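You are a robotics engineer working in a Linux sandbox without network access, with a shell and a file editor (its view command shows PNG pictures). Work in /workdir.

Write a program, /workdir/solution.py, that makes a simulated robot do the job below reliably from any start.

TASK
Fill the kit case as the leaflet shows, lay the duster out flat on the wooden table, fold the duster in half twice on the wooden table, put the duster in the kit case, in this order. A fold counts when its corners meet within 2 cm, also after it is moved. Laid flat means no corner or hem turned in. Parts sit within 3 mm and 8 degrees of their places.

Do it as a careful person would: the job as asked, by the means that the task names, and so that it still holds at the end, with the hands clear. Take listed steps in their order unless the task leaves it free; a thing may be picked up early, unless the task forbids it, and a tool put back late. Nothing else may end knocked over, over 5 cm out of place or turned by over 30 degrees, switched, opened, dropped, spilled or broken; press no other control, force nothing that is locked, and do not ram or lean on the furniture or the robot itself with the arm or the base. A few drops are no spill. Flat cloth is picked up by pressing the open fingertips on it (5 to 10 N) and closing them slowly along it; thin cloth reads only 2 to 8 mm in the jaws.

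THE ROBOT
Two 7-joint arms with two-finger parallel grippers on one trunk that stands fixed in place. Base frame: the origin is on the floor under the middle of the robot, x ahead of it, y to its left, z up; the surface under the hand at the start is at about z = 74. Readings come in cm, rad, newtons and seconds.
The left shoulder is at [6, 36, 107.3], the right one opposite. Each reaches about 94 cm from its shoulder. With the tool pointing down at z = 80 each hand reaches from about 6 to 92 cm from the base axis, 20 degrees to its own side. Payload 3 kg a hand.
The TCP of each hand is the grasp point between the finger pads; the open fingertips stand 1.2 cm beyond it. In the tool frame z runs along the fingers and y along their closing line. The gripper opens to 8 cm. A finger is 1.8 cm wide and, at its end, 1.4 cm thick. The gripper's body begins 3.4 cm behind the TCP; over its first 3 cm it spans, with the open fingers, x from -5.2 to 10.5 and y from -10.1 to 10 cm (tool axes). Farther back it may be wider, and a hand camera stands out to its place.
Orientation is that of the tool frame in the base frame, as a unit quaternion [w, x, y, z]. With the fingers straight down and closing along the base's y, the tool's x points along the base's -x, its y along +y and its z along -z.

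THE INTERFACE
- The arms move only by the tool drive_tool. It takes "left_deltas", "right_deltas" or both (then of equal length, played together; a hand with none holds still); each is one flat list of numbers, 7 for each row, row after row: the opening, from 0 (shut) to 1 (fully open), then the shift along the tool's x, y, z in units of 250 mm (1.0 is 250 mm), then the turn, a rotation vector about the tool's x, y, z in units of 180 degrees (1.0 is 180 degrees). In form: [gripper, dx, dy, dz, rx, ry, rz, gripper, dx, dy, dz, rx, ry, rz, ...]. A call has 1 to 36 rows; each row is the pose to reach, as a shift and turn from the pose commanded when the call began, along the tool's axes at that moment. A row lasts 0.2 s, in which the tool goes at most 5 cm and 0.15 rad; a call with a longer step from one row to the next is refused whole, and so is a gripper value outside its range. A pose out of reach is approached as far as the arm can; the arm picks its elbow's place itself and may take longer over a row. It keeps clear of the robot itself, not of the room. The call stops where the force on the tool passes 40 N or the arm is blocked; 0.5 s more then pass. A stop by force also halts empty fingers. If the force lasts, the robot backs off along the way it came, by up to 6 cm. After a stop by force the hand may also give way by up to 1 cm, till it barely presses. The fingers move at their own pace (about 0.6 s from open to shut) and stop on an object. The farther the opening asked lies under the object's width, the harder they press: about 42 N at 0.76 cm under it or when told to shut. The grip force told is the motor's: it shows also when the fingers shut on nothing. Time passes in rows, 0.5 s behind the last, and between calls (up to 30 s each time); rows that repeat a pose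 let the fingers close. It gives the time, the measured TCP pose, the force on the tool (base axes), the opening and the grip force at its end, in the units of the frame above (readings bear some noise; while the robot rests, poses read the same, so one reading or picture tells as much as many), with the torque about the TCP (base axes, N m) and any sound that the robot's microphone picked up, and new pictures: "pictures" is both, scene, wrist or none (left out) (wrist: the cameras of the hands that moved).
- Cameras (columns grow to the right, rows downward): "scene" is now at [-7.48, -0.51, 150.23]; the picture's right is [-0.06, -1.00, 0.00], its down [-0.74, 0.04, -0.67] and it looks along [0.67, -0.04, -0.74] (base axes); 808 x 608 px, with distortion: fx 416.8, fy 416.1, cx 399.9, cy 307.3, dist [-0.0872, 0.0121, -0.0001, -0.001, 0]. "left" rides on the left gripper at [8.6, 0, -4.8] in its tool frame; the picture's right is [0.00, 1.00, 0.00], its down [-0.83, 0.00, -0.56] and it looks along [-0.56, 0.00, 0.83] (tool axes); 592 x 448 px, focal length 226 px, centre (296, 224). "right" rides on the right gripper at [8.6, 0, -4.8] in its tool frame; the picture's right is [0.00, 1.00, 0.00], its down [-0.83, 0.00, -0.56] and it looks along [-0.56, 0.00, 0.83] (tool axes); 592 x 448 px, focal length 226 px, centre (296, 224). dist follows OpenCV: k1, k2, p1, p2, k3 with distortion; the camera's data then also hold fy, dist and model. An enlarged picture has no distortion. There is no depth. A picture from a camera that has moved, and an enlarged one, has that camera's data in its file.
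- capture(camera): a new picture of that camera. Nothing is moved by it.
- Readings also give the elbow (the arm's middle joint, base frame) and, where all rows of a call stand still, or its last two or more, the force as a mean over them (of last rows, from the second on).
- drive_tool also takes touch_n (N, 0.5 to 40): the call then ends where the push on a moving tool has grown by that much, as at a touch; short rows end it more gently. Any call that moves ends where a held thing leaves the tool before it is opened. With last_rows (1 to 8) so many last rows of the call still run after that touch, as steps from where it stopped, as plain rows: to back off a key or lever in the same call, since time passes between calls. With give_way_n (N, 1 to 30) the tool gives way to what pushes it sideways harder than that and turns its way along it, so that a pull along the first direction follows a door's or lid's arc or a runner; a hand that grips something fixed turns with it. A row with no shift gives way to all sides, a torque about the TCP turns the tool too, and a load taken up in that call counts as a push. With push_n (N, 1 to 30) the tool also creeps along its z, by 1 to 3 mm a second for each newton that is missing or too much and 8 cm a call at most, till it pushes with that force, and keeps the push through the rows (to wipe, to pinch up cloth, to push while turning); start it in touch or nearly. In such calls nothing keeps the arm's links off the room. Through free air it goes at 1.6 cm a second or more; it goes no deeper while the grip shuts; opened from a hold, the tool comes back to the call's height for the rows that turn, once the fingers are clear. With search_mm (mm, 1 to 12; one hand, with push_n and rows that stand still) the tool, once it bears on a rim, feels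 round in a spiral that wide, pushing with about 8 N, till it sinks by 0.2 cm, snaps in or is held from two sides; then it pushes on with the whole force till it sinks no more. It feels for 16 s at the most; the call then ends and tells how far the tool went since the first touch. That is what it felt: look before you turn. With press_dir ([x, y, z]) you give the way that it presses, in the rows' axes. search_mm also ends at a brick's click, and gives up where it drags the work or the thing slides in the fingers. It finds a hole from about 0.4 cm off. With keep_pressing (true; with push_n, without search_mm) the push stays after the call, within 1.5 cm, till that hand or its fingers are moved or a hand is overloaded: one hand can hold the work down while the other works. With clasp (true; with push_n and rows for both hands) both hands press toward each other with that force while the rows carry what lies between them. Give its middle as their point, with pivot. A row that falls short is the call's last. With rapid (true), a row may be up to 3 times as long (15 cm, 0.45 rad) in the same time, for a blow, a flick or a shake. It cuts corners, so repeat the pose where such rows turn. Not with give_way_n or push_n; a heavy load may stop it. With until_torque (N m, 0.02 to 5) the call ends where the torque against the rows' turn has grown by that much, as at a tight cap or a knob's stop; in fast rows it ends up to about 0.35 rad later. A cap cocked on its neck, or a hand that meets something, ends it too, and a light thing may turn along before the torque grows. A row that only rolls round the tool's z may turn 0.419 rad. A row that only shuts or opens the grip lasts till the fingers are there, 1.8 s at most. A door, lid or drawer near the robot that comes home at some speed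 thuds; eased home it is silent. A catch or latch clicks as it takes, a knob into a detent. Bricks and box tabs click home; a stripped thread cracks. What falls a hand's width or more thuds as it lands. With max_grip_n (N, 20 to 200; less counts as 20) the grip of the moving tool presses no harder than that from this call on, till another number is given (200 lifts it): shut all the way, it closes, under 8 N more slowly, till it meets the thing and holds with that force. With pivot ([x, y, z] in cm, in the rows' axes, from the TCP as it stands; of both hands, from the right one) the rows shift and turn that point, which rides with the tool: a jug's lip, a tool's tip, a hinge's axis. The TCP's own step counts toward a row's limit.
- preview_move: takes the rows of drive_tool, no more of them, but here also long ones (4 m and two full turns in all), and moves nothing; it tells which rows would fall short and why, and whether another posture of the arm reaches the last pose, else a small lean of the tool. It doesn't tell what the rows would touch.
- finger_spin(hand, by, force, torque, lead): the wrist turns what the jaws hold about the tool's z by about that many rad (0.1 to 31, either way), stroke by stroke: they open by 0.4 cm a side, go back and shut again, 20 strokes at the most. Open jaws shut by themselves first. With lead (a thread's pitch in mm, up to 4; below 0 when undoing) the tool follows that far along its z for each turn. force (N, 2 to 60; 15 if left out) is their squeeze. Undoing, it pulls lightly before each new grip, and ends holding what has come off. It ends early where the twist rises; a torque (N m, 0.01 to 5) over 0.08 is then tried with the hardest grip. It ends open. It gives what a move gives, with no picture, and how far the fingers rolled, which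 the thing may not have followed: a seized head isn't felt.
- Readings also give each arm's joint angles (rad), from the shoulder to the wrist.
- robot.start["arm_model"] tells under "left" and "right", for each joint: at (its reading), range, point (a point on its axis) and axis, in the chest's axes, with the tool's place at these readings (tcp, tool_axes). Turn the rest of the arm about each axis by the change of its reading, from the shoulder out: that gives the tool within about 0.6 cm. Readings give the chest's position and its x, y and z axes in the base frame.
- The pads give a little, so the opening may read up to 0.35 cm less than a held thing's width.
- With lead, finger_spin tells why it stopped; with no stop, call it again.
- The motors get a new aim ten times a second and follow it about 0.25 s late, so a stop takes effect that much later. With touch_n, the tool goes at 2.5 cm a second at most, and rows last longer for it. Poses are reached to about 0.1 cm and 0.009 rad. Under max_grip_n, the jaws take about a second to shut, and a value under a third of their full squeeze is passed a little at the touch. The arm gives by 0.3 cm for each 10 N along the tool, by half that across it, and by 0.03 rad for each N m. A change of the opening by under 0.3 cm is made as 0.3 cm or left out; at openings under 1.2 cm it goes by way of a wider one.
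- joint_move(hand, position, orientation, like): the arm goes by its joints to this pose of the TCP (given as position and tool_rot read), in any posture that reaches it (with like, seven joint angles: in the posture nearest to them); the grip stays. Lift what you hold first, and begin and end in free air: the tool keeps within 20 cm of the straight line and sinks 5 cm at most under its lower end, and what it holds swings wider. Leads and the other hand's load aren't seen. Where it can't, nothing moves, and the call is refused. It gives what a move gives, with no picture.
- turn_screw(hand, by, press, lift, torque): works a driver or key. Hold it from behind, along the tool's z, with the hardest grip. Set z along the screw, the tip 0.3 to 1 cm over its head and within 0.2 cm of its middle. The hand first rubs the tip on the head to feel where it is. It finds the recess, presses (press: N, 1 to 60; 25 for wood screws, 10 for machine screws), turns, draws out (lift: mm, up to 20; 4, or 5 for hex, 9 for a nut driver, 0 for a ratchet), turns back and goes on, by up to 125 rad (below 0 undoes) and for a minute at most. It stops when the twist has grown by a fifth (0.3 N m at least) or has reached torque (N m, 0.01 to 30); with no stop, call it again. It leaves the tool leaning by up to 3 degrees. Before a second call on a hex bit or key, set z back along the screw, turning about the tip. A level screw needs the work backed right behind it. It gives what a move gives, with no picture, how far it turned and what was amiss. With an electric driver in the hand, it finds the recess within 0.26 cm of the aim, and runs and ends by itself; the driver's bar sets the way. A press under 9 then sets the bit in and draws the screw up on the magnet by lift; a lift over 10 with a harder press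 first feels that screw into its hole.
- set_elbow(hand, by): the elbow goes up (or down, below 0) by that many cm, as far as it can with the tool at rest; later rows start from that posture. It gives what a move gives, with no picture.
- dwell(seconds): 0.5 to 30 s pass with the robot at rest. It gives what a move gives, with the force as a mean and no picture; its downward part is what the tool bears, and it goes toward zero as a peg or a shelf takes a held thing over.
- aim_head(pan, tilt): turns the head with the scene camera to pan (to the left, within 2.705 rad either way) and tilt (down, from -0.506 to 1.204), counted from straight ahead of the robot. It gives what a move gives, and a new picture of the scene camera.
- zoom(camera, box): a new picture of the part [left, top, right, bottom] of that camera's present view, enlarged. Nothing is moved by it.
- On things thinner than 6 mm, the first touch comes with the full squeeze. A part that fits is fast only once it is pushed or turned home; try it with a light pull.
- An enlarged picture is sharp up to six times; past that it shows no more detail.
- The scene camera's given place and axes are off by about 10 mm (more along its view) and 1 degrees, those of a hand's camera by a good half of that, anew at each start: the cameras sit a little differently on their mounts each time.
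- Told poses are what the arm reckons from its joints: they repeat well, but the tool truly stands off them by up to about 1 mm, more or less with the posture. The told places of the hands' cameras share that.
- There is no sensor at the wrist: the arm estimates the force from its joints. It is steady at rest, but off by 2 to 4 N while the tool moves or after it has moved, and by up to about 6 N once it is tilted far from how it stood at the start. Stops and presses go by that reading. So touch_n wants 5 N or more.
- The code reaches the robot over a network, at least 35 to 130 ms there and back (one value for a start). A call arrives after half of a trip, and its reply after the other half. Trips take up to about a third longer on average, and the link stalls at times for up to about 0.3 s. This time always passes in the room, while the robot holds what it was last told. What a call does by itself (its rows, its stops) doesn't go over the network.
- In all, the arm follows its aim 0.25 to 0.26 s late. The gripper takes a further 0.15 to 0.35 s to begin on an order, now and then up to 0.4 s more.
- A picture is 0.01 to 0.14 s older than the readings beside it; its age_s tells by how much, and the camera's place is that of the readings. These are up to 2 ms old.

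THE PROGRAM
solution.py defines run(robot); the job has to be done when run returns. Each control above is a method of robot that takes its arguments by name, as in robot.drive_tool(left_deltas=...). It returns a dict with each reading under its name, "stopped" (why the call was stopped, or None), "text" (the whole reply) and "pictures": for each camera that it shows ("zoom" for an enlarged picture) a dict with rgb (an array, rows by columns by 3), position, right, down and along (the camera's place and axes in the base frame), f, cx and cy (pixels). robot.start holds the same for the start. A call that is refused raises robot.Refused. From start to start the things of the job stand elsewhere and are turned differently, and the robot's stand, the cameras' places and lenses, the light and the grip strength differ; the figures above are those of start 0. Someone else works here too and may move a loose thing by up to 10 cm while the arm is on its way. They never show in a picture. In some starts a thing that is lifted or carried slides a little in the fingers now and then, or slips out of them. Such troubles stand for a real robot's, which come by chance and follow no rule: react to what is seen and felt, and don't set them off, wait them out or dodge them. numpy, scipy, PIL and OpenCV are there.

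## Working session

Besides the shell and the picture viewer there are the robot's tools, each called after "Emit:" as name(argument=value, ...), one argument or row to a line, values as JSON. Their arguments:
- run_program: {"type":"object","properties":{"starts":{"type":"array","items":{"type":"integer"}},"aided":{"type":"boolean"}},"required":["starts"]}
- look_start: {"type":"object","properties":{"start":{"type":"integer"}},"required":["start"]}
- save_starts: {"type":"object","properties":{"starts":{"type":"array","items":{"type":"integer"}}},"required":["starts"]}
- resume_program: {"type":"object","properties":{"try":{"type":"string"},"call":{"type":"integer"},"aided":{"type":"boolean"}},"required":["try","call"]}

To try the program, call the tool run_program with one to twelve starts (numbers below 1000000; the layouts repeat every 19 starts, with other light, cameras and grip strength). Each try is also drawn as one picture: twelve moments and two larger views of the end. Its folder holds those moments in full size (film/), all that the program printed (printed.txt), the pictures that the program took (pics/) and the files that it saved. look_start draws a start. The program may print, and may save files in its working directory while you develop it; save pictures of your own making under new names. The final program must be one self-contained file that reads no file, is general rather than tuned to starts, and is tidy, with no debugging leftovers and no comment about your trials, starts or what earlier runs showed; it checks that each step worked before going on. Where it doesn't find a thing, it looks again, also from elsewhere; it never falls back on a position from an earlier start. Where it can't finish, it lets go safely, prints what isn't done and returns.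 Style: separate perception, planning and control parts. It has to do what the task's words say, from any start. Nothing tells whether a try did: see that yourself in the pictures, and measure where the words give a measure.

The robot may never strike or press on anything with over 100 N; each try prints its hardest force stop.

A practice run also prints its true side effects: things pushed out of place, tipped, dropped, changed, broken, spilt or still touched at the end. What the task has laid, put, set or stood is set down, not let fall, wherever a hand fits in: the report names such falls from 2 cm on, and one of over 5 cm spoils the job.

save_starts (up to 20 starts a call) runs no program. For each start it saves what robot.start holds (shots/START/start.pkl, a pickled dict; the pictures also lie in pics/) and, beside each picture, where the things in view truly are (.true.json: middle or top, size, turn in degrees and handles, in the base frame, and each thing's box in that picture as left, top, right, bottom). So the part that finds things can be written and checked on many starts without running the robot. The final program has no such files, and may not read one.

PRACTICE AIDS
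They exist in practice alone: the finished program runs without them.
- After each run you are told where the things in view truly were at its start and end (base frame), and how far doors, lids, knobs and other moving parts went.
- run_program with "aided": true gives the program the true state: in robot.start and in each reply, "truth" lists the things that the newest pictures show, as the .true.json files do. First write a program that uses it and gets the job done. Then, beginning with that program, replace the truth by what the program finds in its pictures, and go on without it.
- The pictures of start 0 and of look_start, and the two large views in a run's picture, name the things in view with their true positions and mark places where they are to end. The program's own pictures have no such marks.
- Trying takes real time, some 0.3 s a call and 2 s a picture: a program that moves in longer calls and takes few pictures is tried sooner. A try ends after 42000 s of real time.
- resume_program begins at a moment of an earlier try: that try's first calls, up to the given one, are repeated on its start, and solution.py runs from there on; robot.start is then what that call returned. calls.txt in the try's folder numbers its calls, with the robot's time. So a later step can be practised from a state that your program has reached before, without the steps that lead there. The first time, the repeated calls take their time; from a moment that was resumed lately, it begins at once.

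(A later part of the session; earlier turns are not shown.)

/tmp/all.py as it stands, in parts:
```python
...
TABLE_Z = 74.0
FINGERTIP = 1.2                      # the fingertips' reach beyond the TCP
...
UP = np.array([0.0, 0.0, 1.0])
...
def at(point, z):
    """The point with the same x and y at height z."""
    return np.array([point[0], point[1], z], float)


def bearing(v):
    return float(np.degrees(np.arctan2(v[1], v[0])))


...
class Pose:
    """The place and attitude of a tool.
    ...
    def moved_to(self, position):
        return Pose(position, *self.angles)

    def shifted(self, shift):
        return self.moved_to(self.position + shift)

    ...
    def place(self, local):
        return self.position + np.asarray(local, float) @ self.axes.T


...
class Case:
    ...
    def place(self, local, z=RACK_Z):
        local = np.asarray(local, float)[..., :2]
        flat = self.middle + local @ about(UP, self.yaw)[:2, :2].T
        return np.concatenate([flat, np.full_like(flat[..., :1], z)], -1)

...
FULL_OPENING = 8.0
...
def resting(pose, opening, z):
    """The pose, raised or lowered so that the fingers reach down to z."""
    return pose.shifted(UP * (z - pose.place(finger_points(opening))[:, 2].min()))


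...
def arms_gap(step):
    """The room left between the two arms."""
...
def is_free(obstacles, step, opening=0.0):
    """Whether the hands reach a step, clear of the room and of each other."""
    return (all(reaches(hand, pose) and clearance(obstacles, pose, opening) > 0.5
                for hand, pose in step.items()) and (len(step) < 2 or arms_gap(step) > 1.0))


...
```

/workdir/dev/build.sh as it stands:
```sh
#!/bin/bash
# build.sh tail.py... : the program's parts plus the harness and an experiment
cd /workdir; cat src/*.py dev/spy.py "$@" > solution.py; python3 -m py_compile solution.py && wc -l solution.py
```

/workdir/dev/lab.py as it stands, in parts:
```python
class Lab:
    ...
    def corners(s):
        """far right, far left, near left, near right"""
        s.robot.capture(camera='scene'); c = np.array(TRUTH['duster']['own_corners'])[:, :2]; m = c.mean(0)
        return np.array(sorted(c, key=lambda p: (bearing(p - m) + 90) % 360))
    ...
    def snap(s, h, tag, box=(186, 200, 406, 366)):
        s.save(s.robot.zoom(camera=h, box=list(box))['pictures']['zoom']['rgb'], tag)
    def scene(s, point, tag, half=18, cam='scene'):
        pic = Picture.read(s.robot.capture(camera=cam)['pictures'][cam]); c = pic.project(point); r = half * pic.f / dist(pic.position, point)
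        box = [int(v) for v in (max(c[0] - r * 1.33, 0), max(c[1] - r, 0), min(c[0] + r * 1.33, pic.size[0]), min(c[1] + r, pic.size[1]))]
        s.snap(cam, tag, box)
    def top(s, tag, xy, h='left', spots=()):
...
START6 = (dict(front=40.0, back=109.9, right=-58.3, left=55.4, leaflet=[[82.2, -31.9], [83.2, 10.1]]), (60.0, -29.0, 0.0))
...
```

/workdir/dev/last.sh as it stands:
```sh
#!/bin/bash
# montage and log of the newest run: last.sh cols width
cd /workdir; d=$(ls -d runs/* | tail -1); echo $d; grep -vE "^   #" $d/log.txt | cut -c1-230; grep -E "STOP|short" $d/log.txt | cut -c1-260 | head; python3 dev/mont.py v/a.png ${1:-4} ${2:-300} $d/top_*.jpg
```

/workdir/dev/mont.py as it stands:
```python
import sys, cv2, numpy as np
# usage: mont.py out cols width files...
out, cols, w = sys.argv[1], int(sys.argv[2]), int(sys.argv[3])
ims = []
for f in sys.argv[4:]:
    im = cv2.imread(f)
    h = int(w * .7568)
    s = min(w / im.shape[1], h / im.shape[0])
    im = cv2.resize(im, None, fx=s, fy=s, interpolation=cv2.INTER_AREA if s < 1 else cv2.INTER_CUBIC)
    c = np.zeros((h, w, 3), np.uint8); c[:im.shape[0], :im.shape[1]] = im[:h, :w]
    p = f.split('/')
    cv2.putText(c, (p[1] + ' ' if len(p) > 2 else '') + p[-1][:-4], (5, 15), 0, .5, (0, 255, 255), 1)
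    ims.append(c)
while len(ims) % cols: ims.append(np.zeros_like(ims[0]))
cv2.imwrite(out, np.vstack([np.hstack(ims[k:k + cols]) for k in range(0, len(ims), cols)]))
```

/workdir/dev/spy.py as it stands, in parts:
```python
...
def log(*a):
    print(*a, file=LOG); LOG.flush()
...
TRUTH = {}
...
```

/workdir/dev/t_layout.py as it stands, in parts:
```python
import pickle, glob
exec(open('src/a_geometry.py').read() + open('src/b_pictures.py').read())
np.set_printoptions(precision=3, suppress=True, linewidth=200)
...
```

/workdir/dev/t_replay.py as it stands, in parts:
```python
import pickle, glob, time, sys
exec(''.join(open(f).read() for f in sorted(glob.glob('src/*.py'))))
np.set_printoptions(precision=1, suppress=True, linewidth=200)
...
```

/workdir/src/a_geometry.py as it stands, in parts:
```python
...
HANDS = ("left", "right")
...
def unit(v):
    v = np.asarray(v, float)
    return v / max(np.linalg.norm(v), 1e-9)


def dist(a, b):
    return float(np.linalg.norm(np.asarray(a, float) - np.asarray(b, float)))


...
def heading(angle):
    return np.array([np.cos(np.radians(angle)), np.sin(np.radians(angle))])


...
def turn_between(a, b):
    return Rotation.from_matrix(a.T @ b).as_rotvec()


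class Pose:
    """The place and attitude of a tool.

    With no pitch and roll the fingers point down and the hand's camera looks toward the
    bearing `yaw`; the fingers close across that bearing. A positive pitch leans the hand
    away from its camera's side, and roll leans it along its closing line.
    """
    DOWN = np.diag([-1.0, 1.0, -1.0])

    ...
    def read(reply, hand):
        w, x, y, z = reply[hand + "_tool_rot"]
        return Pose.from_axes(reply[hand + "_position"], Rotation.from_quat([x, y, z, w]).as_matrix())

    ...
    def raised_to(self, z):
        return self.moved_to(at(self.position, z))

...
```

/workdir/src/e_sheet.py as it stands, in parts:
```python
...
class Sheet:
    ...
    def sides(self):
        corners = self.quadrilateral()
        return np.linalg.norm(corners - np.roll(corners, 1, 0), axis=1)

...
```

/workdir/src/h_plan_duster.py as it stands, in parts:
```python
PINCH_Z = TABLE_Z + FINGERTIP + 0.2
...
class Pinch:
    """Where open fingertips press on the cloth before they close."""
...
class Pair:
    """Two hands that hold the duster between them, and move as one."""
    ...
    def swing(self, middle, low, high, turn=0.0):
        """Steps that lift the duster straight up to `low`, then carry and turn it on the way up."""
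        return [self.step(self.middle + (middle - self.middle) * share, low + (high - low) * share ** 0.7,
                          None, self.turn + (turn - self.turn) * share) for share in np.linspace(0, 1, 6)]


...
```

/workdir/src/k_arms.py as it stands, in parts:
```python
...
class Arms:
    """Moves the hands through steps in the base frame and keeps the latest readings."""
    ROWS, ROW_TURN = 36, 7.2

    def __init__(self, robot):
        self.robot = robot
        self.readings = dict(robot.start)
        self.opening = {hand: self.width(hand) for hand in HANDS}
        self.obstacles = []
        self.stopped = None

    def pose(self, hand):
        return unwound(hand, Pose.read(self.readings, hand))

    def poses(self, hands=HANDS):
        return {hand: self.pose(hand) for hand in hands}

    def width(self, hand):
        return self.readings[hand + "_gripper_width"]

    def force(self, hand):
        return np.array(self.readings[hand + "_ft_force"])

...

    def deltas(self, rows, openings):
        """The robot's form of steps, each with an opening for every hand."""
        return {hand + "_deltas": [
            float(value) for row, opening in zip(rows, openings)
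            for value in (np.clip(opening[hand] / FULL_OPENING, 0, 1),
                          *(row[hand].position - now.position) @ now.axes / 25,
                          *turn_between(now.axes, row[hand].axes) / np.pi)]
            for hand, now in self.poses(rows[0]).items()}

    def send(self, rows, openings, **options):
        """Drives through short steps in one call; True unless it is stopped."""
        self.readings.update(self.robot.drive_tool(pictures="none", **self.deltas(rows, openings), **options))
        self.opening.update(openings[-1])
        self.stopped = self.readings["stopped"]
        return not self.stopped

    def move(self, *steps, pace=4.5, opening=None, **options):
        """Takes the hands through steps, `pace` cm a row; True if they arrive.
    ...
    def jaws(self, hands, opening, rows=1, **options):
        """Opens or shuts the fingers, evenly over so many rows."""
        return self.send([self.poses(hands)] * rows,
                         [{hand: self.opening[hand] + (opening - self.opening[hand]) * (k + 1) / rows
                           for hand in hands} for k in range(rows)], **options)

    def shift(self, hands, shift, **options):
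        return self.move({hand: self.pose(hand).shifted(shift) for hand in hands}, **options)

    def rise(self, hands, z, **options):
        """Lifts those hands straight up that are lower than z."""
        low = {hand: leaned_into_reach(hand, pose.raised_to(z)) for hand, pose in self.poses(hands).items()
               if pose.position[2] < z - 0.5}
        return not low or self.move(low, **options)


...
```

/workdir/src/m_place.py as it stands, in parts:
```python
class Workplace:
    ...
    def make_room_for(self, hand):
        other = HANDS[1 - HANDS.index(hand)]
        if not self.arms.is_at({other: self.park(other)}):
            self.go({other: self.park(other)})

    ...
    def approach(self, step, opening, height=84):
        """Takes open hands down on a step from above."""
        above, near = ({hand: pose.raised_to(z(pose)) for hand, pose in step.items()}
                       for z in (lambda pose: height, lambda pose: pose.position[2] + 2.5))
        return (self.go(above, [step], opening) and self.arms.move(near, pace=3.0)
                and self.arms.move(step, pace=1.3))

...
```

```bash
cd /workdir && dev/last.sh 4 400
```

```text
runs/024_start6
PINCHES True [(array([ 61.2 , -10.  ,  75.51]), array([-180.,  -12.,    0.])), (array([ 47.61, -11.09,  75.51]), array([ 45., -12.,   0.]))]
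   PREVIEW left hand would fall short: row 3, 4 (row 3: the arm would meet the other arm; short by 2.4 cm and 1.361 rad; another posture of the arm reaches the last pose)
   PREVIEW left hand would fall short: row 3, 4, 5 (row 3: joint 7 at its end (1 is at the shoulder); short by 2.2 cm and 1.239 rad; another posture of the arm reaches the last pose) right hand would fall short: row 4, 5 (row 4: t
   PREVIEW left hand would fall short: row 3, 4, 5 (row 3: the arm would meet the other arm; short by 1.5 cm and 1.396 rad; another posture of the arm reaches the last pose)
   PREVIEW left hand would fall short: row 3, 4, 5, 6 (row 3: joint 7 at its end (1 is at the shoulder); short by 1.4 cm and 1.326 rad; another posture of the arm reaches the last pose) right hand would fall short: row 4, 5, 6 (ro
   PREVIEW left hand would fall short: row 3, 4 (row 3: the arm would meet the other arm; short by 6.0 cm and 1.588 rad; another posture of the arm reaches the last pose) right hand would fall short: row 3 (row 3: the arm would me
   PREVIEW left hand would fall short: row 3, 4, 5 (row 3: joint 7 at its end (1 is at the shoulder); short by 4.5 cm and 1.187 rad; another posture of the arm reaches the last pose) right hand would fall short: row 4, 5 (row 4: t
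   PREVIEW left hand would fall short: row 4, 5 (row 4: the arm would meet the other arm; short by 7.2 cm and 1.902 rad; another posture of the arm reaches the last pose)
TAKE True [0.35, 0.32]
MOVE True
HANG [[ 73.2  -4.3  77.4]
 [ 72.3  -6.2  78.7]
 [ 74.3  -5.2 107.8]
 [ 74.7  -4.2 106.6]]
MOVE True
HALF [[64.5 -3.6 74.1]
 [61.2 -7.3 74.7]
 [47.  -5.4 90.3]
 [47.3 -4.4 89.1]]
MOVE True
DOWN [[64.5 -3.6 74.3]
 [61.2 -7.3 74.7]
 [62.7 -4.9 76.8]
 [63.  -3.9 75.6]]
TOP fold2 [[64.3, -2.6, 74.1], [61.5, -6.7, 74.7], [64.5, -2.9, 76.8], [64.4, -1.6, 74.1]] [5.  0.4 1.  4.8 5.9 1.3] 78.2
SIDES [17.16 18.26 14.97 18.03] call 45
   PREVIEW left hand would fall short: row 3, 4 (row 3: the arm would meet the other arm; short by 2.4 cm and 1.361 rad; another posture of the arm reaches the last pose)
   PREVIEW left hand would fall short: row 3, 4, 5 (row 3: joint 7 at its end (1 is at the shoulder); short by 2.2 cm and 1.239 rad; another posture of the arm reaches the last pose) right hand would fall short: row 4, 5 (row 4: the arm would meet the other ar
   PREVIEW left hand would fall short: row 3, 4, 5 (row 3: the arm would meet the other arm; short by 1.5 cm and 1.396 rad; another posture of the arm reaches the last pose)
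   PREVIEW left hand would fall short: row 3, 4, 5, 6 (row 3: joint 7 at its end (1 is at the shoulder); short by 1.4 cm and 1.326 rad; another posture of the arm reaches the last pose) right hand would fall short: row 4, 5, 6 (row 4: the arm would meet the ot
   PREVIEW left hand would fall short: row 3, 4 (row 3: the arm would meet the other arm; short by 6.0 cm and 1.588 rad; another posture of the arm reaches the last pose) right hand would fall short: row 3 (row 3: the arm would meet the other arm; short by 3.6
   PREVIEW left hand would fall short: row 3, 4, 5 (row 3: joint 7 at its end (1 is at the shoulder); short by 4.5 cm and 1.187 rad; another posture of the arm reaches the last pose) right hand would fall short: row 4, 5 (row 4: the arm would meet the other ar
   PREVIEW left hand would fall short: row 4, 5 (row 4: the arm would meet the other arm; short by 7.2 cm and 1.902 rad; another posture of the arm reaches the last pose)
```

View /workdir/v/a.png

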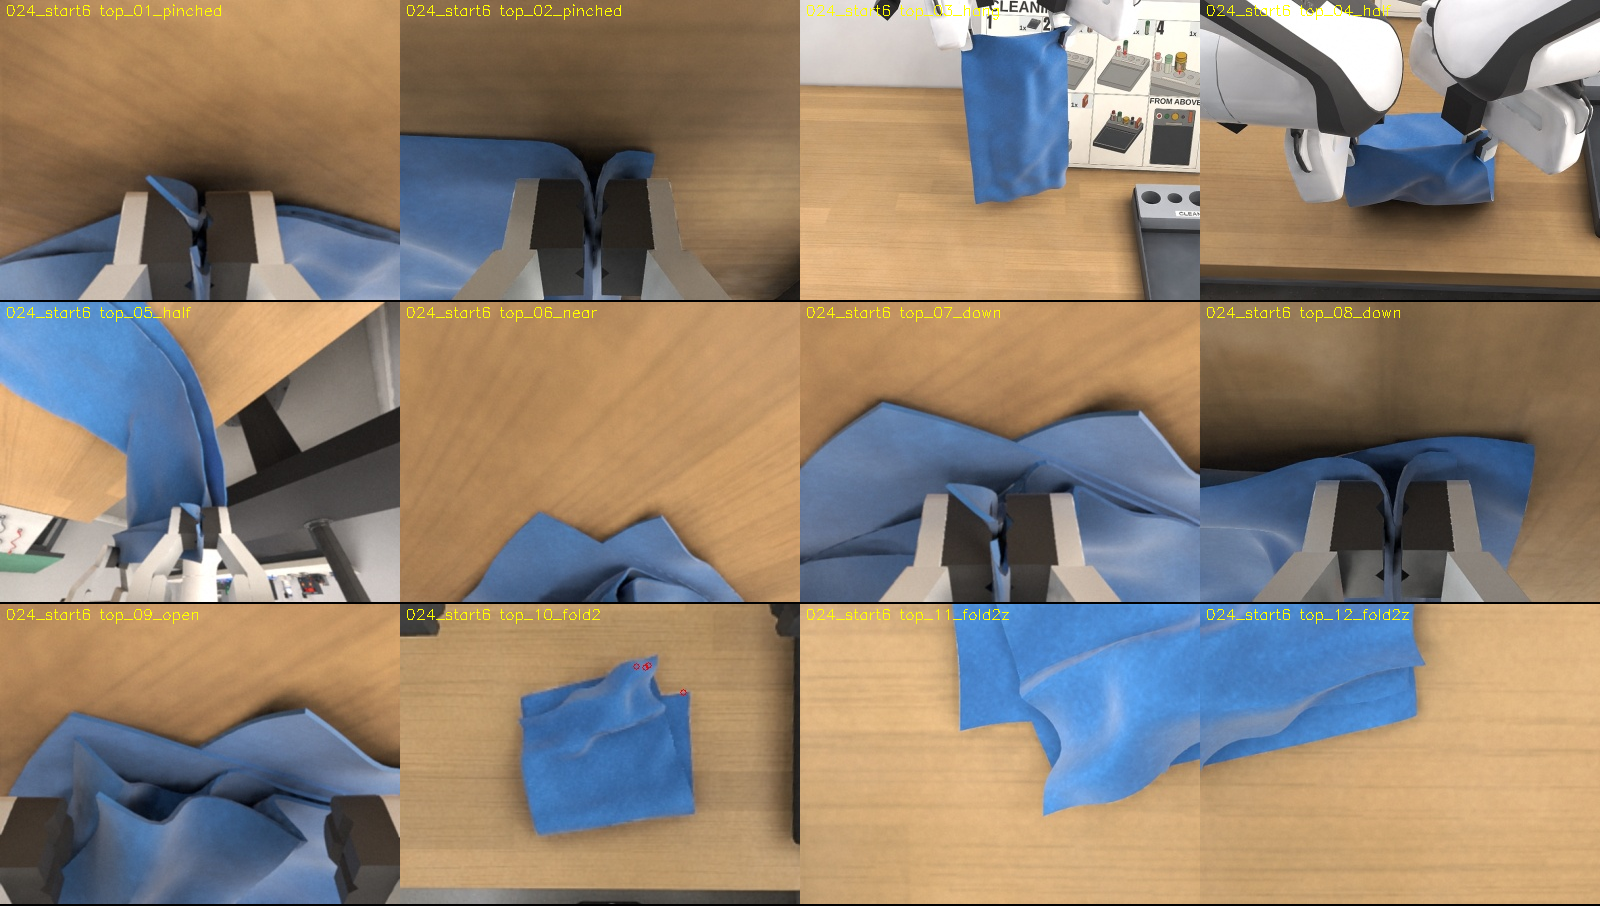

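```bash
cd /workdir
cat > dev/c4.py <<'E'
SETUP = START6
def edge_pose(site, yaw, pitch, z, opening=6.5):
    """the fingertips' lowest edge at site, height z above the table"""
    p = Pose((0, 0, 0), yaw, pitch); e = p.place([-0.9 * np.sign(pitch), 0, FINGERTIP])
    return p.moved_to(at(site, TABLE_Z + z) - e)
def down(pose): return (pose.axes.T @ -UP).tolist()
def press(arms, poses, openings, push):
    rows = [{'right': p} for p in poses]
    return arms.send(rows, [{'right': o} for o in openings], push_n=push, max_grip_n=30, press_dir=down(poses[0]))
def close(lab, arms, o, push=7):
    p = arms.pose('right'); sh = (1, 1, 1, .8, .6, .4, .2, 0, 0)
    if not press(arms, [p.shifted(p.axes[:, 1] * .03 * (k % 2)) for k in range(9)], [o * s for s in sh], push): arms.jaws(['right'], 0.0)
    z = arms.pose('right').position[2]
    lab.snap('right', 'shut'); arms.shift(['right'], UP * 4, pace=1.5); log('GRIP', z, arms.width('right')); lab.snap('right', 'up', (146, 130, 446, 355))
    arms.shift(['right'], UP * -3.7, pace=1.5); arms.jaws(['right'], o, 3); arms.rise(['right'], 80)
def experiment(lab, arms):
    o, X = 6.5, 45.3
    lab.place.make_room_for('right')
    E = lambda x, y, z: {'right': edge_pose((X + x, y), 0, -20, z)}
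    y = -4.5
    lab.place.approach(E(-1.0, y, 0.5), o); lab.snap('right', 'u0')
    arms.move(E(-1.0, y, -0.1), E(0.5, y, -0.1), pace=0.4); log('F', arms.force('right')); lab.snap('right', 'u1')
    arms.move(E(0.5, y, 0.7), E(1.3, y, 0.7), pace=0.6); lab.snap('right', 'u2')
    close(lab, arms, o)
    y = 12.5
    lab.place.approach(E(0.8, y, 0.9), o); lab.snap('right', 's0')
    arms.move(E(0.8, y, 0.25), E(2.3, y, 0.25), pace=0.4); log('F', arms.force('right')); lab.snap('right', 's1')
    arms.move(E(2.3, y, 1.2), E(0.9, y, 1.2), E(0.9, y, 0.7), pace=0.8); lab.snap('right', 's2')
    close(lab, arms, o)
    lab.top('end', (54, 4))
E
dev/build.sh dev/lab.py dev/c4.py; rm v/a.png
```

```text
1590 solution.py
```

Emit:
resume_program(
  try="022_start6",
  call=176,
  aided=true,
)

```text
start 6: the program ran to its end; ended at 356 s after 40 calls; force stops 0; side effects: none; picture: runs/025_start6/film.png
truly, at the start (base frame, cm): contact fluid bottle middle [81.4, -53.9, 78.3], turned -150.0 degrees; swab tube middle [53.0, -52.8, 78.3], turned 63.0 degrees; polish tin middle [65.0, -51.5, 76.8], turned -90.0 degrees; dust brush middle [59.9, -44.9, 77.8], turned -106.0 degrees; cleaning cartridge middle [81.2, -42.0, 77.3], turned 61.0 degrees; duster middle [69.0, 32.7, 76.3], its own corners [[65.5, 28.8, 74.4], [56.9, 30.0, 74.6], [72.0, 30.8, 79.5], [80.8, 29.2, 74.1]], 22% lying open; wooden table top [75.0, -1.5, 74.0], turned 90.0 degrees; kit case top [55.7, -29.0, 74.4], turned 90.0 degrees; kit case middle [60.0, -29.0, 76.0], turned -90.0 degrees; leaflet middle [92.5, -11.2, 87.3], turned -92.0 degrees
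truly, at the end (base frame, cm): contact fluid bottle middle [81.4, -53.9, 78.3], turned -150.0 degrees; swab tube middle [53.0, -52.8, 78.3], turned 63.0 degrees; polish tin middle [65.0, -51.5, 76.8], turned -90.0 degrees; dust brush middle [59.9, -44.9, 77.8], turned -106.0 degrees; cleaning cartridge middle [81.2, -42.0, 77.3], turned 61.0 degrees; duster middle [52.7, 2.1, 74.4], its own corners [[44.0, 16.5, 74.1], [43.9, 16.4, 74.2], [44.0, -12.4, 74.1], [45.5, -14.0, 74.1]], 48% lying open; wooden table top [75.0, -1.5, 74.0], turned 90.0 degrees; kit case top [55.7, -29.0, 74.4], turned 90.0 degrees; kit case middle [60.0, -29.0, 76.0], turned -90.0 degrees
```

```bash
cd /workdir && dev/last.sh 5 360
```

```text
runs/025_start6
F [-2.7  0.1  3.8]
GRIP 75.71 0.54
F [-1.3  0.3  1.7]
GRIP 75.7 1.22
TOP end [[44.0, 16.5, 74.1], [43.9, 16.4, 74.2], [44.0, -12.4, 74.1], [45.5, -14.0, 74.1]] [ 0.1 28.9 30.5 28.8 30.4  2.2] 76.1
```

View /workdir/v/a.png

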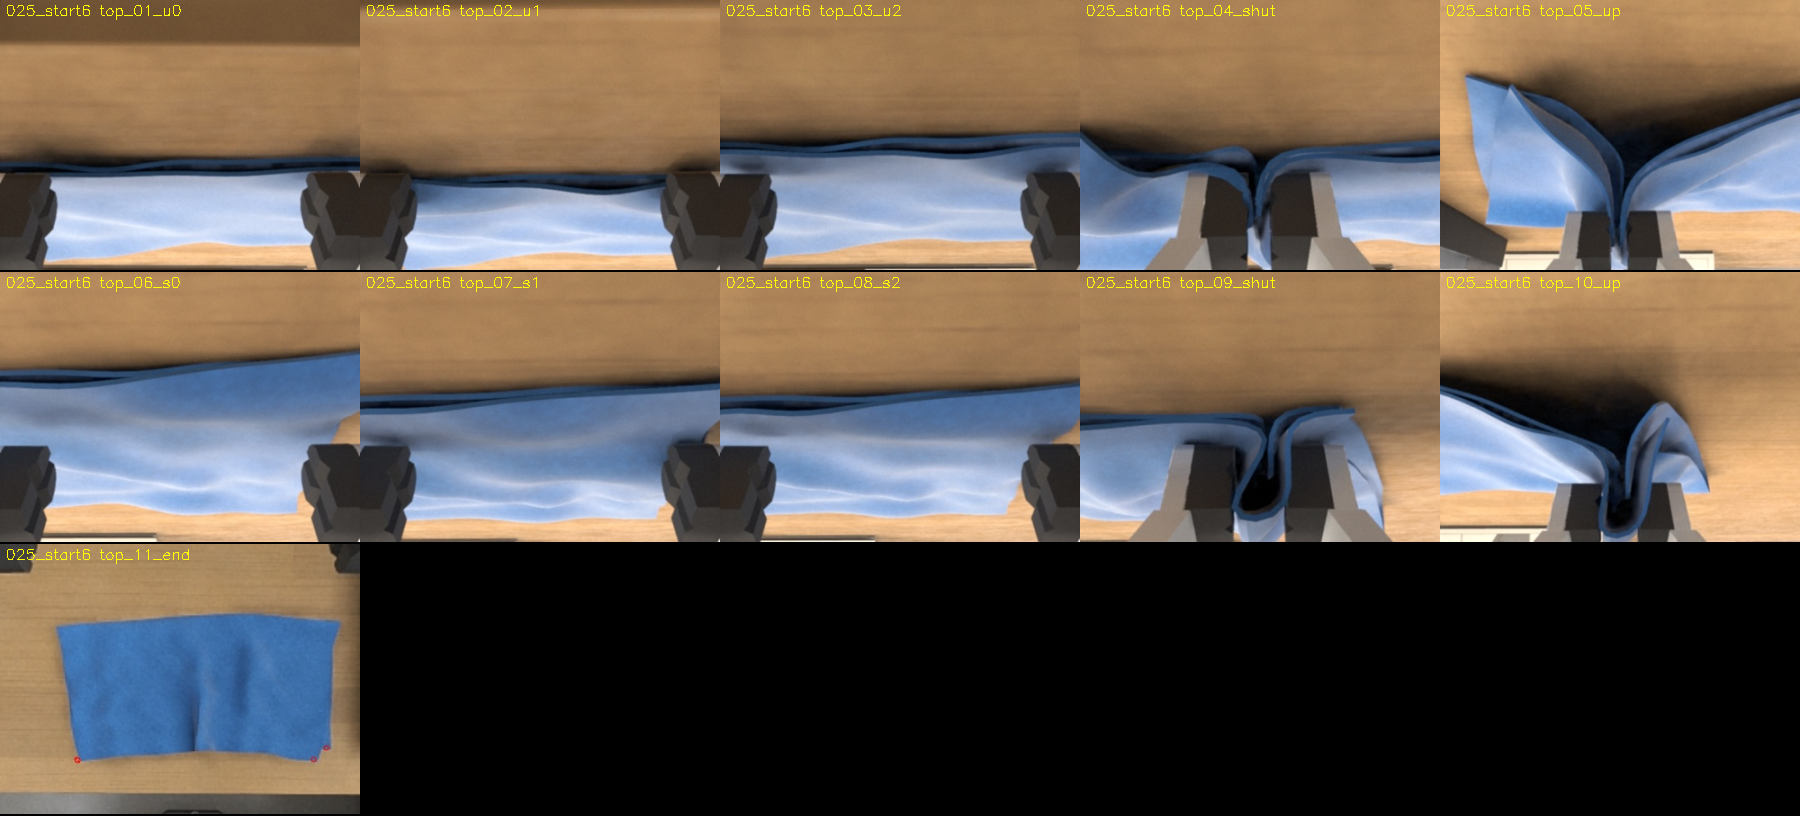

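```bash
cd /workdir
python3 - <<'E'
import re
s=open('src/k_arms.py').read()
old=s[s.index('    def deltas(self'):s.index('    def send(self')]
new='''    def deltas(self, rows, openings):
        """The robot's form of steps, each with an opening for every hand."""
        deltas = {}
        for hand, now in self.poses(rows[0]).items():
            turn, deltas[hand + "_deltas"] = np.zeros(3), []
            for row, opening in zip(rows, openings):
                turn = continued(turn, turn_between(now.axes, row[hand].axes))
                deltas[hand + "_deltas"] += map(float, (
                    np.clip(opening[hand] / FULL_OPENING, 0, 1),
                    *(row[hand].position - now.position) @ now.axes / 25, *turn / np.pi))
        return deltas

'''
s=s.replace(old,new).replace("ROWS, ROW_TURN = 36, 7.2","ROWS, ROW_TURN = 36, 7.2")
open('src/k_arms.py','w').write(s)
s=open('src/a_geometry.py').read()
s=s.replace('''class Pose:''','''def continued(before, turn):
    """The rotation vector `turn`, told the long way round if that goes on from `before`."""
    return min(turn, turn - 2 * np.pi * unit(turn), key=lambda other: dist(other, before))


class Pose:''')
open('src/a_geometry.py','w').write(s)
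E
cat > dev/t_fold2.py <<'E'
import sys
exec(''.join(open(f).read() for f in sorted(__import__('glob').glob('src/*.py'))))
np.set_printoptions(precision=1, suppress=True, linewidth=200)
def best(c, way, far):
    u = heading(way); near = HANDS[1 - HANDS.index(far)]; out = []
    for pf in (0, -10, -20):
        p = {far: Pinch(c + u * 7.2, way + 180, pf, 7.0), near: Pinch(c - u * 7.3, way, -20, 7.0)}
        gap = min(arms_gap({h: q.pose.raised_to(z) for h, q in p.items()}) for z in (75.4, 92))
        out.append((round(gap, 1), all(is_free([], {h: q.pose}, 7) for h, q in p.items())))
    return out
for F in (25, 35, 45):
    for y in (0, 4):
        for way, far in ((0, 'left'), (0, 'right'), (15, 'left'), (-15, 'right'), (25, 'left'), (-25, 'right')):
            print(F, y, way, far, best(np.array([F + 12 + abs(way) / 4, y]), way, far))
E
python3 dev/t_fold2.py; ls runs/025_start6/pics | tail -20 | tr '\n' ' '
```

```text
25 0 0 left [(1.8, True), (4.3, True), (6.5, True)]
25 0 0 right [(1.8, True), (4.3, True), (6.5, True)]
25 0 15 left [(3.5, True), (6.3, True), (7.2, True)]
25 0 -15 right [(3.5, True), (6.3, True), (7.2, True)]
25 0 25 left [(4.5, True), (6.3, True), (7.2, True)]
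25 0 -25 right [(4.5, True), (6.3, True), (7.2, True)]
25 4 0 left [(1.2, True), (3.5, True), (5.6, True)]
25 4 0 right [(2.3, True), (4.9, True), (7.2, True)]
25 4 15 left [(3.0, True), (5.8, True), (7.2, True)]
25 4 -15 right [(3.9, True), (6.3, True), (7.2, True)]
25 4 25 left [(4.1, True), (6.3, True), (7.2, True)]
25 4 -25 right [(5.0, True), (6.3, True), (7.2, True)]
35 0 0 left [(0.1, True), (2.2, True), (4.0, True)]
35 0 0 right [(0.1, True), (2.2, True), (4.0, True)]
35 0 15 left [(2.6, True), (5.3, True), (7.2, True)]
35 0 -15 right [(2.6, True), (5.3, True), (7.2, True)]
35 0 25 left [(3.8, True), (6.3, True), (7.2, True)]
35 0 -25 right [(3.8, True), (6.3, True), (7.2, True)]
35 4 0 left [(-0.7, True), (1.3, True), (3.1, True)]
35 4 0 right [(0.7, True), (3.0, True), (4.8, True)]
35 4 15 left [(2.0, True), (4.6, True), (6.8, True)]
35 4 -15 right [(3.1, True), (5.9, True), (7.2, True)]
35 4 25 left [(3.3, True), (6.2, True), (7.2, True)]
35 4 -25 right [(4.2, True), (6.3, True), (7.2, True)]
45 0 0 left [(-1.7, True), (-0.1, True), (1.3, True)]
45 0 0 right [(-1.7, True), (-0.1, True), (1.3, True)]
45 0 15 left [(1.5, True), (3.8, True), (5.8, True)]
45 0 -15 right [(1.5, True), (3.8, True), (5.8, True)]
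45 0 25 left [(3.2, True), (5.9, True), (7.2, True)]
45 0 -25 right [(3.2, True), (5.9, True), (7.2, True)]
45 4 0 left [(-2.5, True), (-0.9, True), (0.3, True)]
45 4 0 right [(-0.9, True), (0.8, True), (2.3, True)]
45 4 15 left [(0.8, True), (3.1, True), (5.0, True)]
45 4 -15 right [(2.1, True), (4.4, True), (6.5, True)]
45 4 25 left [(2.7, True), (5.2, True), (7.2, True)]
45 4 -25 right [(3.6, True), (6.3, True), (7.2, True)]
221_zoom.json 221_zoom.png 223_zoom.json 223_zoom.png 225_zoom.json 225_zoom.png 228_zoom.json 228_zoom.png 238_zoom.json 238_zoom.png 240_zoom.json 240_zoom.png 243_zoom.json 243_zoom.png 245_zoom.json 245_zoom.png 247_zoom.json 247_zoom.png 255_left.json 255_left.png 
```

```bash
cd /workdir && python3 dev/mont.py v/a.png 2 700 $(ls runs/025_start6/pics/*zoom*.png | sed -n '4p;9p')
```

```text
(no output)
```

View /workdir/v/a.png

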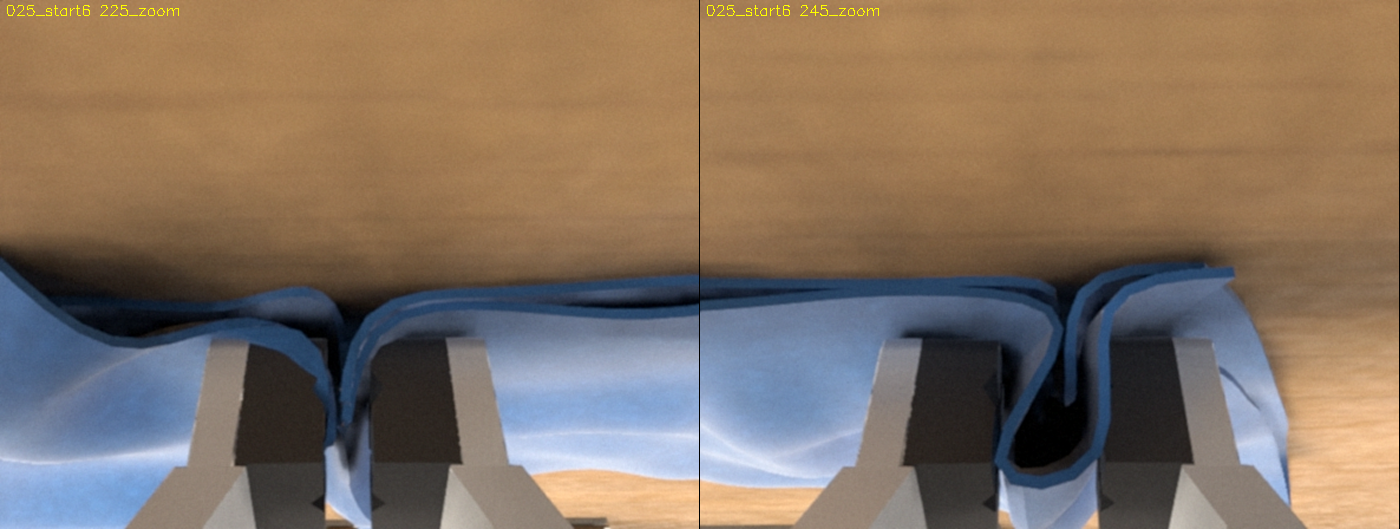

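```bash
cd /workdir && cat > dev/c5.py <<'E'
SETUP = START6
def edge_pose(site, yaw, pitch, z):
    """the fingertips' lowest edge at site, height z above the table"""
    p = Pose((0, 0, 0), yaw, pitch); e = p.place([-0.9 * np.sign(pitch), 0, FINGERTIP])
    return p.moved_to(at(site, TABLE_Z + z) - e)
def close(arms, hands, o, push):
    P = arms.poses(hands); sh = (1, 1, 1, .85, .7, .55, .4, .2, 0, 0)
    rows = [{h: p.shifted(p.axes[:, 1] * .03 * (k % 2)) for h, p in P.items()} for k in range(len(sh))]
    if not arms.send(rows, [{h: o * s for h in hands} for s in sh], push_n=push, max_grip_n=200): arms.jaws(hands, 0.0)
def fold2(lab, arms, crease, hem, inside, stroke, push, o=8.0, pitch=-20):
    u = unit(crease - hem); way = bearing(u); F = lab.place.table.front
    E = lambda d, z: {'left': edge_pose(hem + u * d, way, pitch, z), 'right': edge_pose(crease - u * 0.7, way + 180, -15, max(z, 1.2))}
    if stroke:
        assert lab.place.approach(E(-1.0, 0.5), o)
        arms.move(E(-1.0, -0.1), E(stroke, -0.1), E(stroke, 0.7), E(inside, 0.7), pace=0.6)
    else: assert lab.place.approach(E(inside, 0.7), o)
    lab.snap('left', 'before')
    close(arms, HANDS, o, push); lab.snap('left', 'shut'); lab.snap('right', 'shut'); log('GRIP', [arms.width(h) for h in HANDS])
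    pair = Pair(arms.poses()); z = PINCH_Z + 16.6 - o / 2; y = 3; X = F + 15
    step = lambda x, h: pair.step(np.array([x, y]), h)
    log('MOVE', arms.move(*pair.swing(np.array([F - 2.5, y]), z + 2, z + 2.5), pace=2.2))
    lab.snap('left', 'hang', (100, 0, 492, 294)); lab.scene(np.array([F - 2.5, y, 82]), 'hang', 14); log('HANG', TRUTH['duster']['own_corners'])
    log('MOVE', arms.move(step(F - 2.5, z - 2), step(F + 6, z - 2.5), {h: resting(p, 3.0, TABLE_Z + .8) for h, p in step(X + 8.3 - o / 2 + .6, 76).items()}, pace=1.8))
    lab.snap('left', 'down'); log('DOWN', TRUTH['duster']['own_corners'])
    arms.jaws(HANDS, 3.0); arms.shift(HANDS, np.array([5.5, 0, .2]), pace=1.0); arms.rise(HANDS, 82)
    sheet = lab.top('fold2', (X, y), spots=[(X - 8, y + 8), (X + 8, y + 8)]); log('SIDES', sheet.sides(), 'call', lab.robot.n)
def experiment(lab, arms):
    fold2(lab, arms, np.array([61.3, 3.7]), np.array([45.1, 3.7]), 0.9, 0, 9)
E
dev/build.sh dev/lab.py dev/c5.py; rm v/a.png
```

```text
1596 solution.py
```

Emit:
resume_program(
  try="022_start6",
  call=176,
  aided=true,
)

```text
start 6: the program ran to its end; ended at 348 s after 23 calls; force stops 0; side effects: none; picture: runs/026_start6/film.png
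truly, at the start (base frame, cm): contact fluid bottle middle [81.4, -53.9, 78.3], turned -150.0 degrees; swab tube middle [53.0, -52.8, 78.3], turned 63.0 degrees; polish tin middle [65.0, -51.5, 76.8], turned -90.0 degrees; dust brush middle [59.9, -44.9, 77.8], turned -106.0 degrees; cleaning cartridge middle [81.2, -42.0, 77.3], turned 61.0 degrees; duster middle [69.0, 32.7, 76.3], its own corners [[65.5, 28.8, 74.4], [56.9, 30.0, 74.6], [72.0, 30.8, 79.5], [80.8, 29.2, 74.1]], 22% lying open; wooden table top [75.0, -1.5, 74.0], turned 90.0 degrees; kit case top [55.7, -29.0, 74.4], turned 90.0 degrees; kit case middle [60.0, -29.0, 76.0], turned -90.0 degrees; leaflet middle [92.5, -11.2, 87.3], turned -92.0 degrees
truly, at the end (base frame, cm): contact fluid bottle middle [81.4, -53.9, 78.3], turned -150.0 degrees; swab tube middle [53.0, -52.8, 78.3], turned 63.0 degrees; polish tin middle [65.0, -51.5, 76.8], turned -90.0 degrees; dust brush middle [59.9, -44.9, 77.8], turned -106.0 degrees; cleaning cartridge middle [81.2, -42.0, 77.3], turned 61.0 degrees; duster middle [55.1, 2.8, 74.4], its own corners [[46.0, 9.2, 74.1], [47.9, 10.8, 74.2], [47.2, 10.9, 74.6], [45.5, 9.1, 74.2]], 27% lying open; wooden table top [75.0, -1.5, 74.0], turned 90.0 degrees; kit case top [55.7, -29.0, 74.4], turned 90.0 degrees; kit case middle [60.0, -29.0, 76.0], turned -90.0 degrees
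```

```bash
cd /workdir && dev/last.sh 5 320
```

```text
runs/026_start6
GRIP [0.38, 0.64]
MOVE True
HANG [[38.6, 9.1, 73.8], [38.1, 10.8, 75.7], [36.1, 11.3, 75.5], [37.5, 9.4, 73.6]]
MOVE True
DOWN [[45.7, 9.2, 74.1], [47.5, 10.8, 74.2], [46.7, 10.9, 74.5], [45.1, 9.1, 74.2]]
TOP fold2 [[46.0, 9.2, 74.1], [47.9, 10.8, 74.2], [47.2, 10.9, 74.6], [45.5, 9.1, 74.2]] [2.5 2.1 0.5 0.7 2.9 2.5] 77.4
SIDES [17.15 16.86 18.71 16.76] call 23
```

View /workdir/v/a.png

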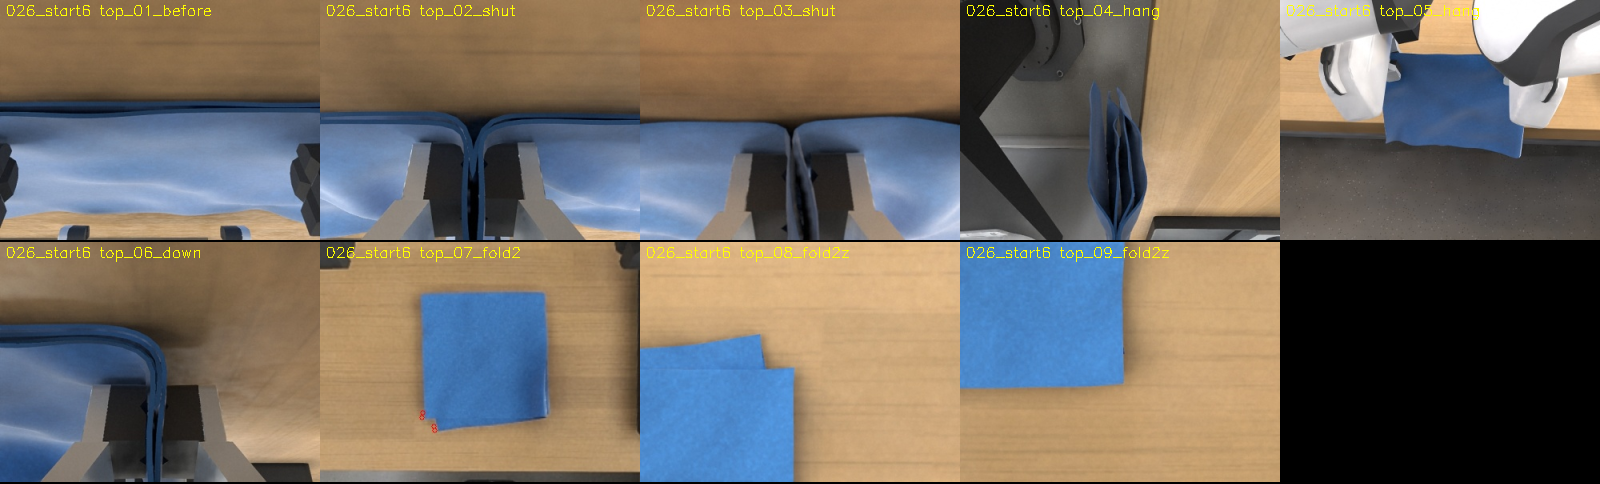

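```bash
cd /workdir
python3 - <<'E'
s=open('dev/c5.py').read()
s=s.replace("def fold2(lab, arms, crease, hem, inside, stroke, push, o=8.0, pitch=-20):","def fold2(lab, arms, crease, hem, inside, stroke, push, o=8.0, pitch=-20, tent=0):")
s=s.replace("""    lab.snap('left', 'before')
    close(arms, HANDS, o, push);""","""    if tent:
        arms.shift(['left'], UP * .8); lab.snap('left', 'flat')
        close(arms, ['right'], o, 7); arms.shift(['right'], at(-u * tent * .25, tent), pace=1.5)
    lab.snap('left', 'before')
    if tent: arms.shift(['left'], UP * -.8)
    close(arms, ['left'] if tent else HANDS, o, push);""")
s=s.replace("0.9, 0, 9)","1.2, 0, 9, tent=3.0)")
open('dev/c5.py','w').write(s)
E
dev/build.sh dev/lab.py dev/c5.py; rm v/a.png
```

```text
1600 solution.py
```

Emit:
resume_program(
  try="022_start6",
  call=176,
  aided=true,
)

```text
start 6: the program ran to its end; ended at 354 s after 28 calls; force stops 0; side effects: none; picture: runs/027_start6/film.png
truly, at the start (base frame, cm): contact fluid bottle middle [81.4, -53.9, 78.3], turned -150.0 degrees; swab tube middle [53.0, -52.8, 78.3], turned 63.0 degrees; polish tin middle [65.0, -51.5, 76.8], turned -90.0 degrees; dust brush middle [59.9, -44.9, 77.8], turned -106.0 degrees; cleaning cartridge middle [81.2, -42.0, 77.3], turned 61.0 degrees; duster middle [69.0, 32.7, 76.3], its own corners [[65.5, 28.8, 74.4], [56.9, 30.0, 74.6], [72.0, 30.8, 79.5], [80.8, 29.2, 74.1]], 22% lying open; wooden table top [75.0, -1.5, 74.0], turned 90.0 degrees; kit case top [55.7, -29.0, 74.4], turned 90.0 degrees; kit case middle [60.0, -29.0, 76.0], turned -90.0 degrees; leaflet middle [92.5, -11.2, 87.3], turned -92.0 degrees
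truly, at the end (base frame, cm): contact fluid bottle middle [81.4, -53.9, 78.3], turned -150.0 degrees; swab tube middle [53.0, -52.8, 78.3], turned 63.0 degrees; polish tin middle [65.0, -51.5, 76.8], turned -90.0 degrees; dust brush middle [59.9, -44.9, 77.8], turned -106.0 degrees; cleaning cartridge middle [81.2, -42.0, 77.3], turned 61.0 degrees; duster middle [57.5, 2.1, 74.5], its own corners [[47.8, 7.9, 74.1], [50.1, 9.4, 74.2], [48.5, 9.0, 74.6], [47.8, 8.2, 74.3]], 26% lying open; wooden table top [75.0, -1.5, 74.0], turned 90.0 degrees; kit case top [55.7, -29.0, 74.4], turned 90.0 degrees; kit case middle [60.0, -29.0, 76.0], turned -90.0 degrees
```

```bash
cd /workdir && dev/last.sh 5 320
```

```text
runs/027_start6
GRIP [0.64, 0.35]
MOVE True
HANG [[38.9, 9.8, 75.2], [38.5, 10.7, 77.3], [37.1, 10.5, 75.6], [37.5, 9.8, 75.2]]
MOVE True
DOWN [[46.5, 9.8, 74.1], [49.1, 11.0, 74.2], [46.7, 11.1, 74.3], [46.4, 10.4, 74.3]]
TOP fold2 [[47.8, 7.9, 74.1], [50.1, 9.4, 74.2], [48.5, 9.0, 74.6], [47.8, 8.2, 74.3]] [2.7 1.3 0.3 1.6 2.6 1.1] 76.8
SIDES [16.67 16.54 18.23 16.96] call 28
```

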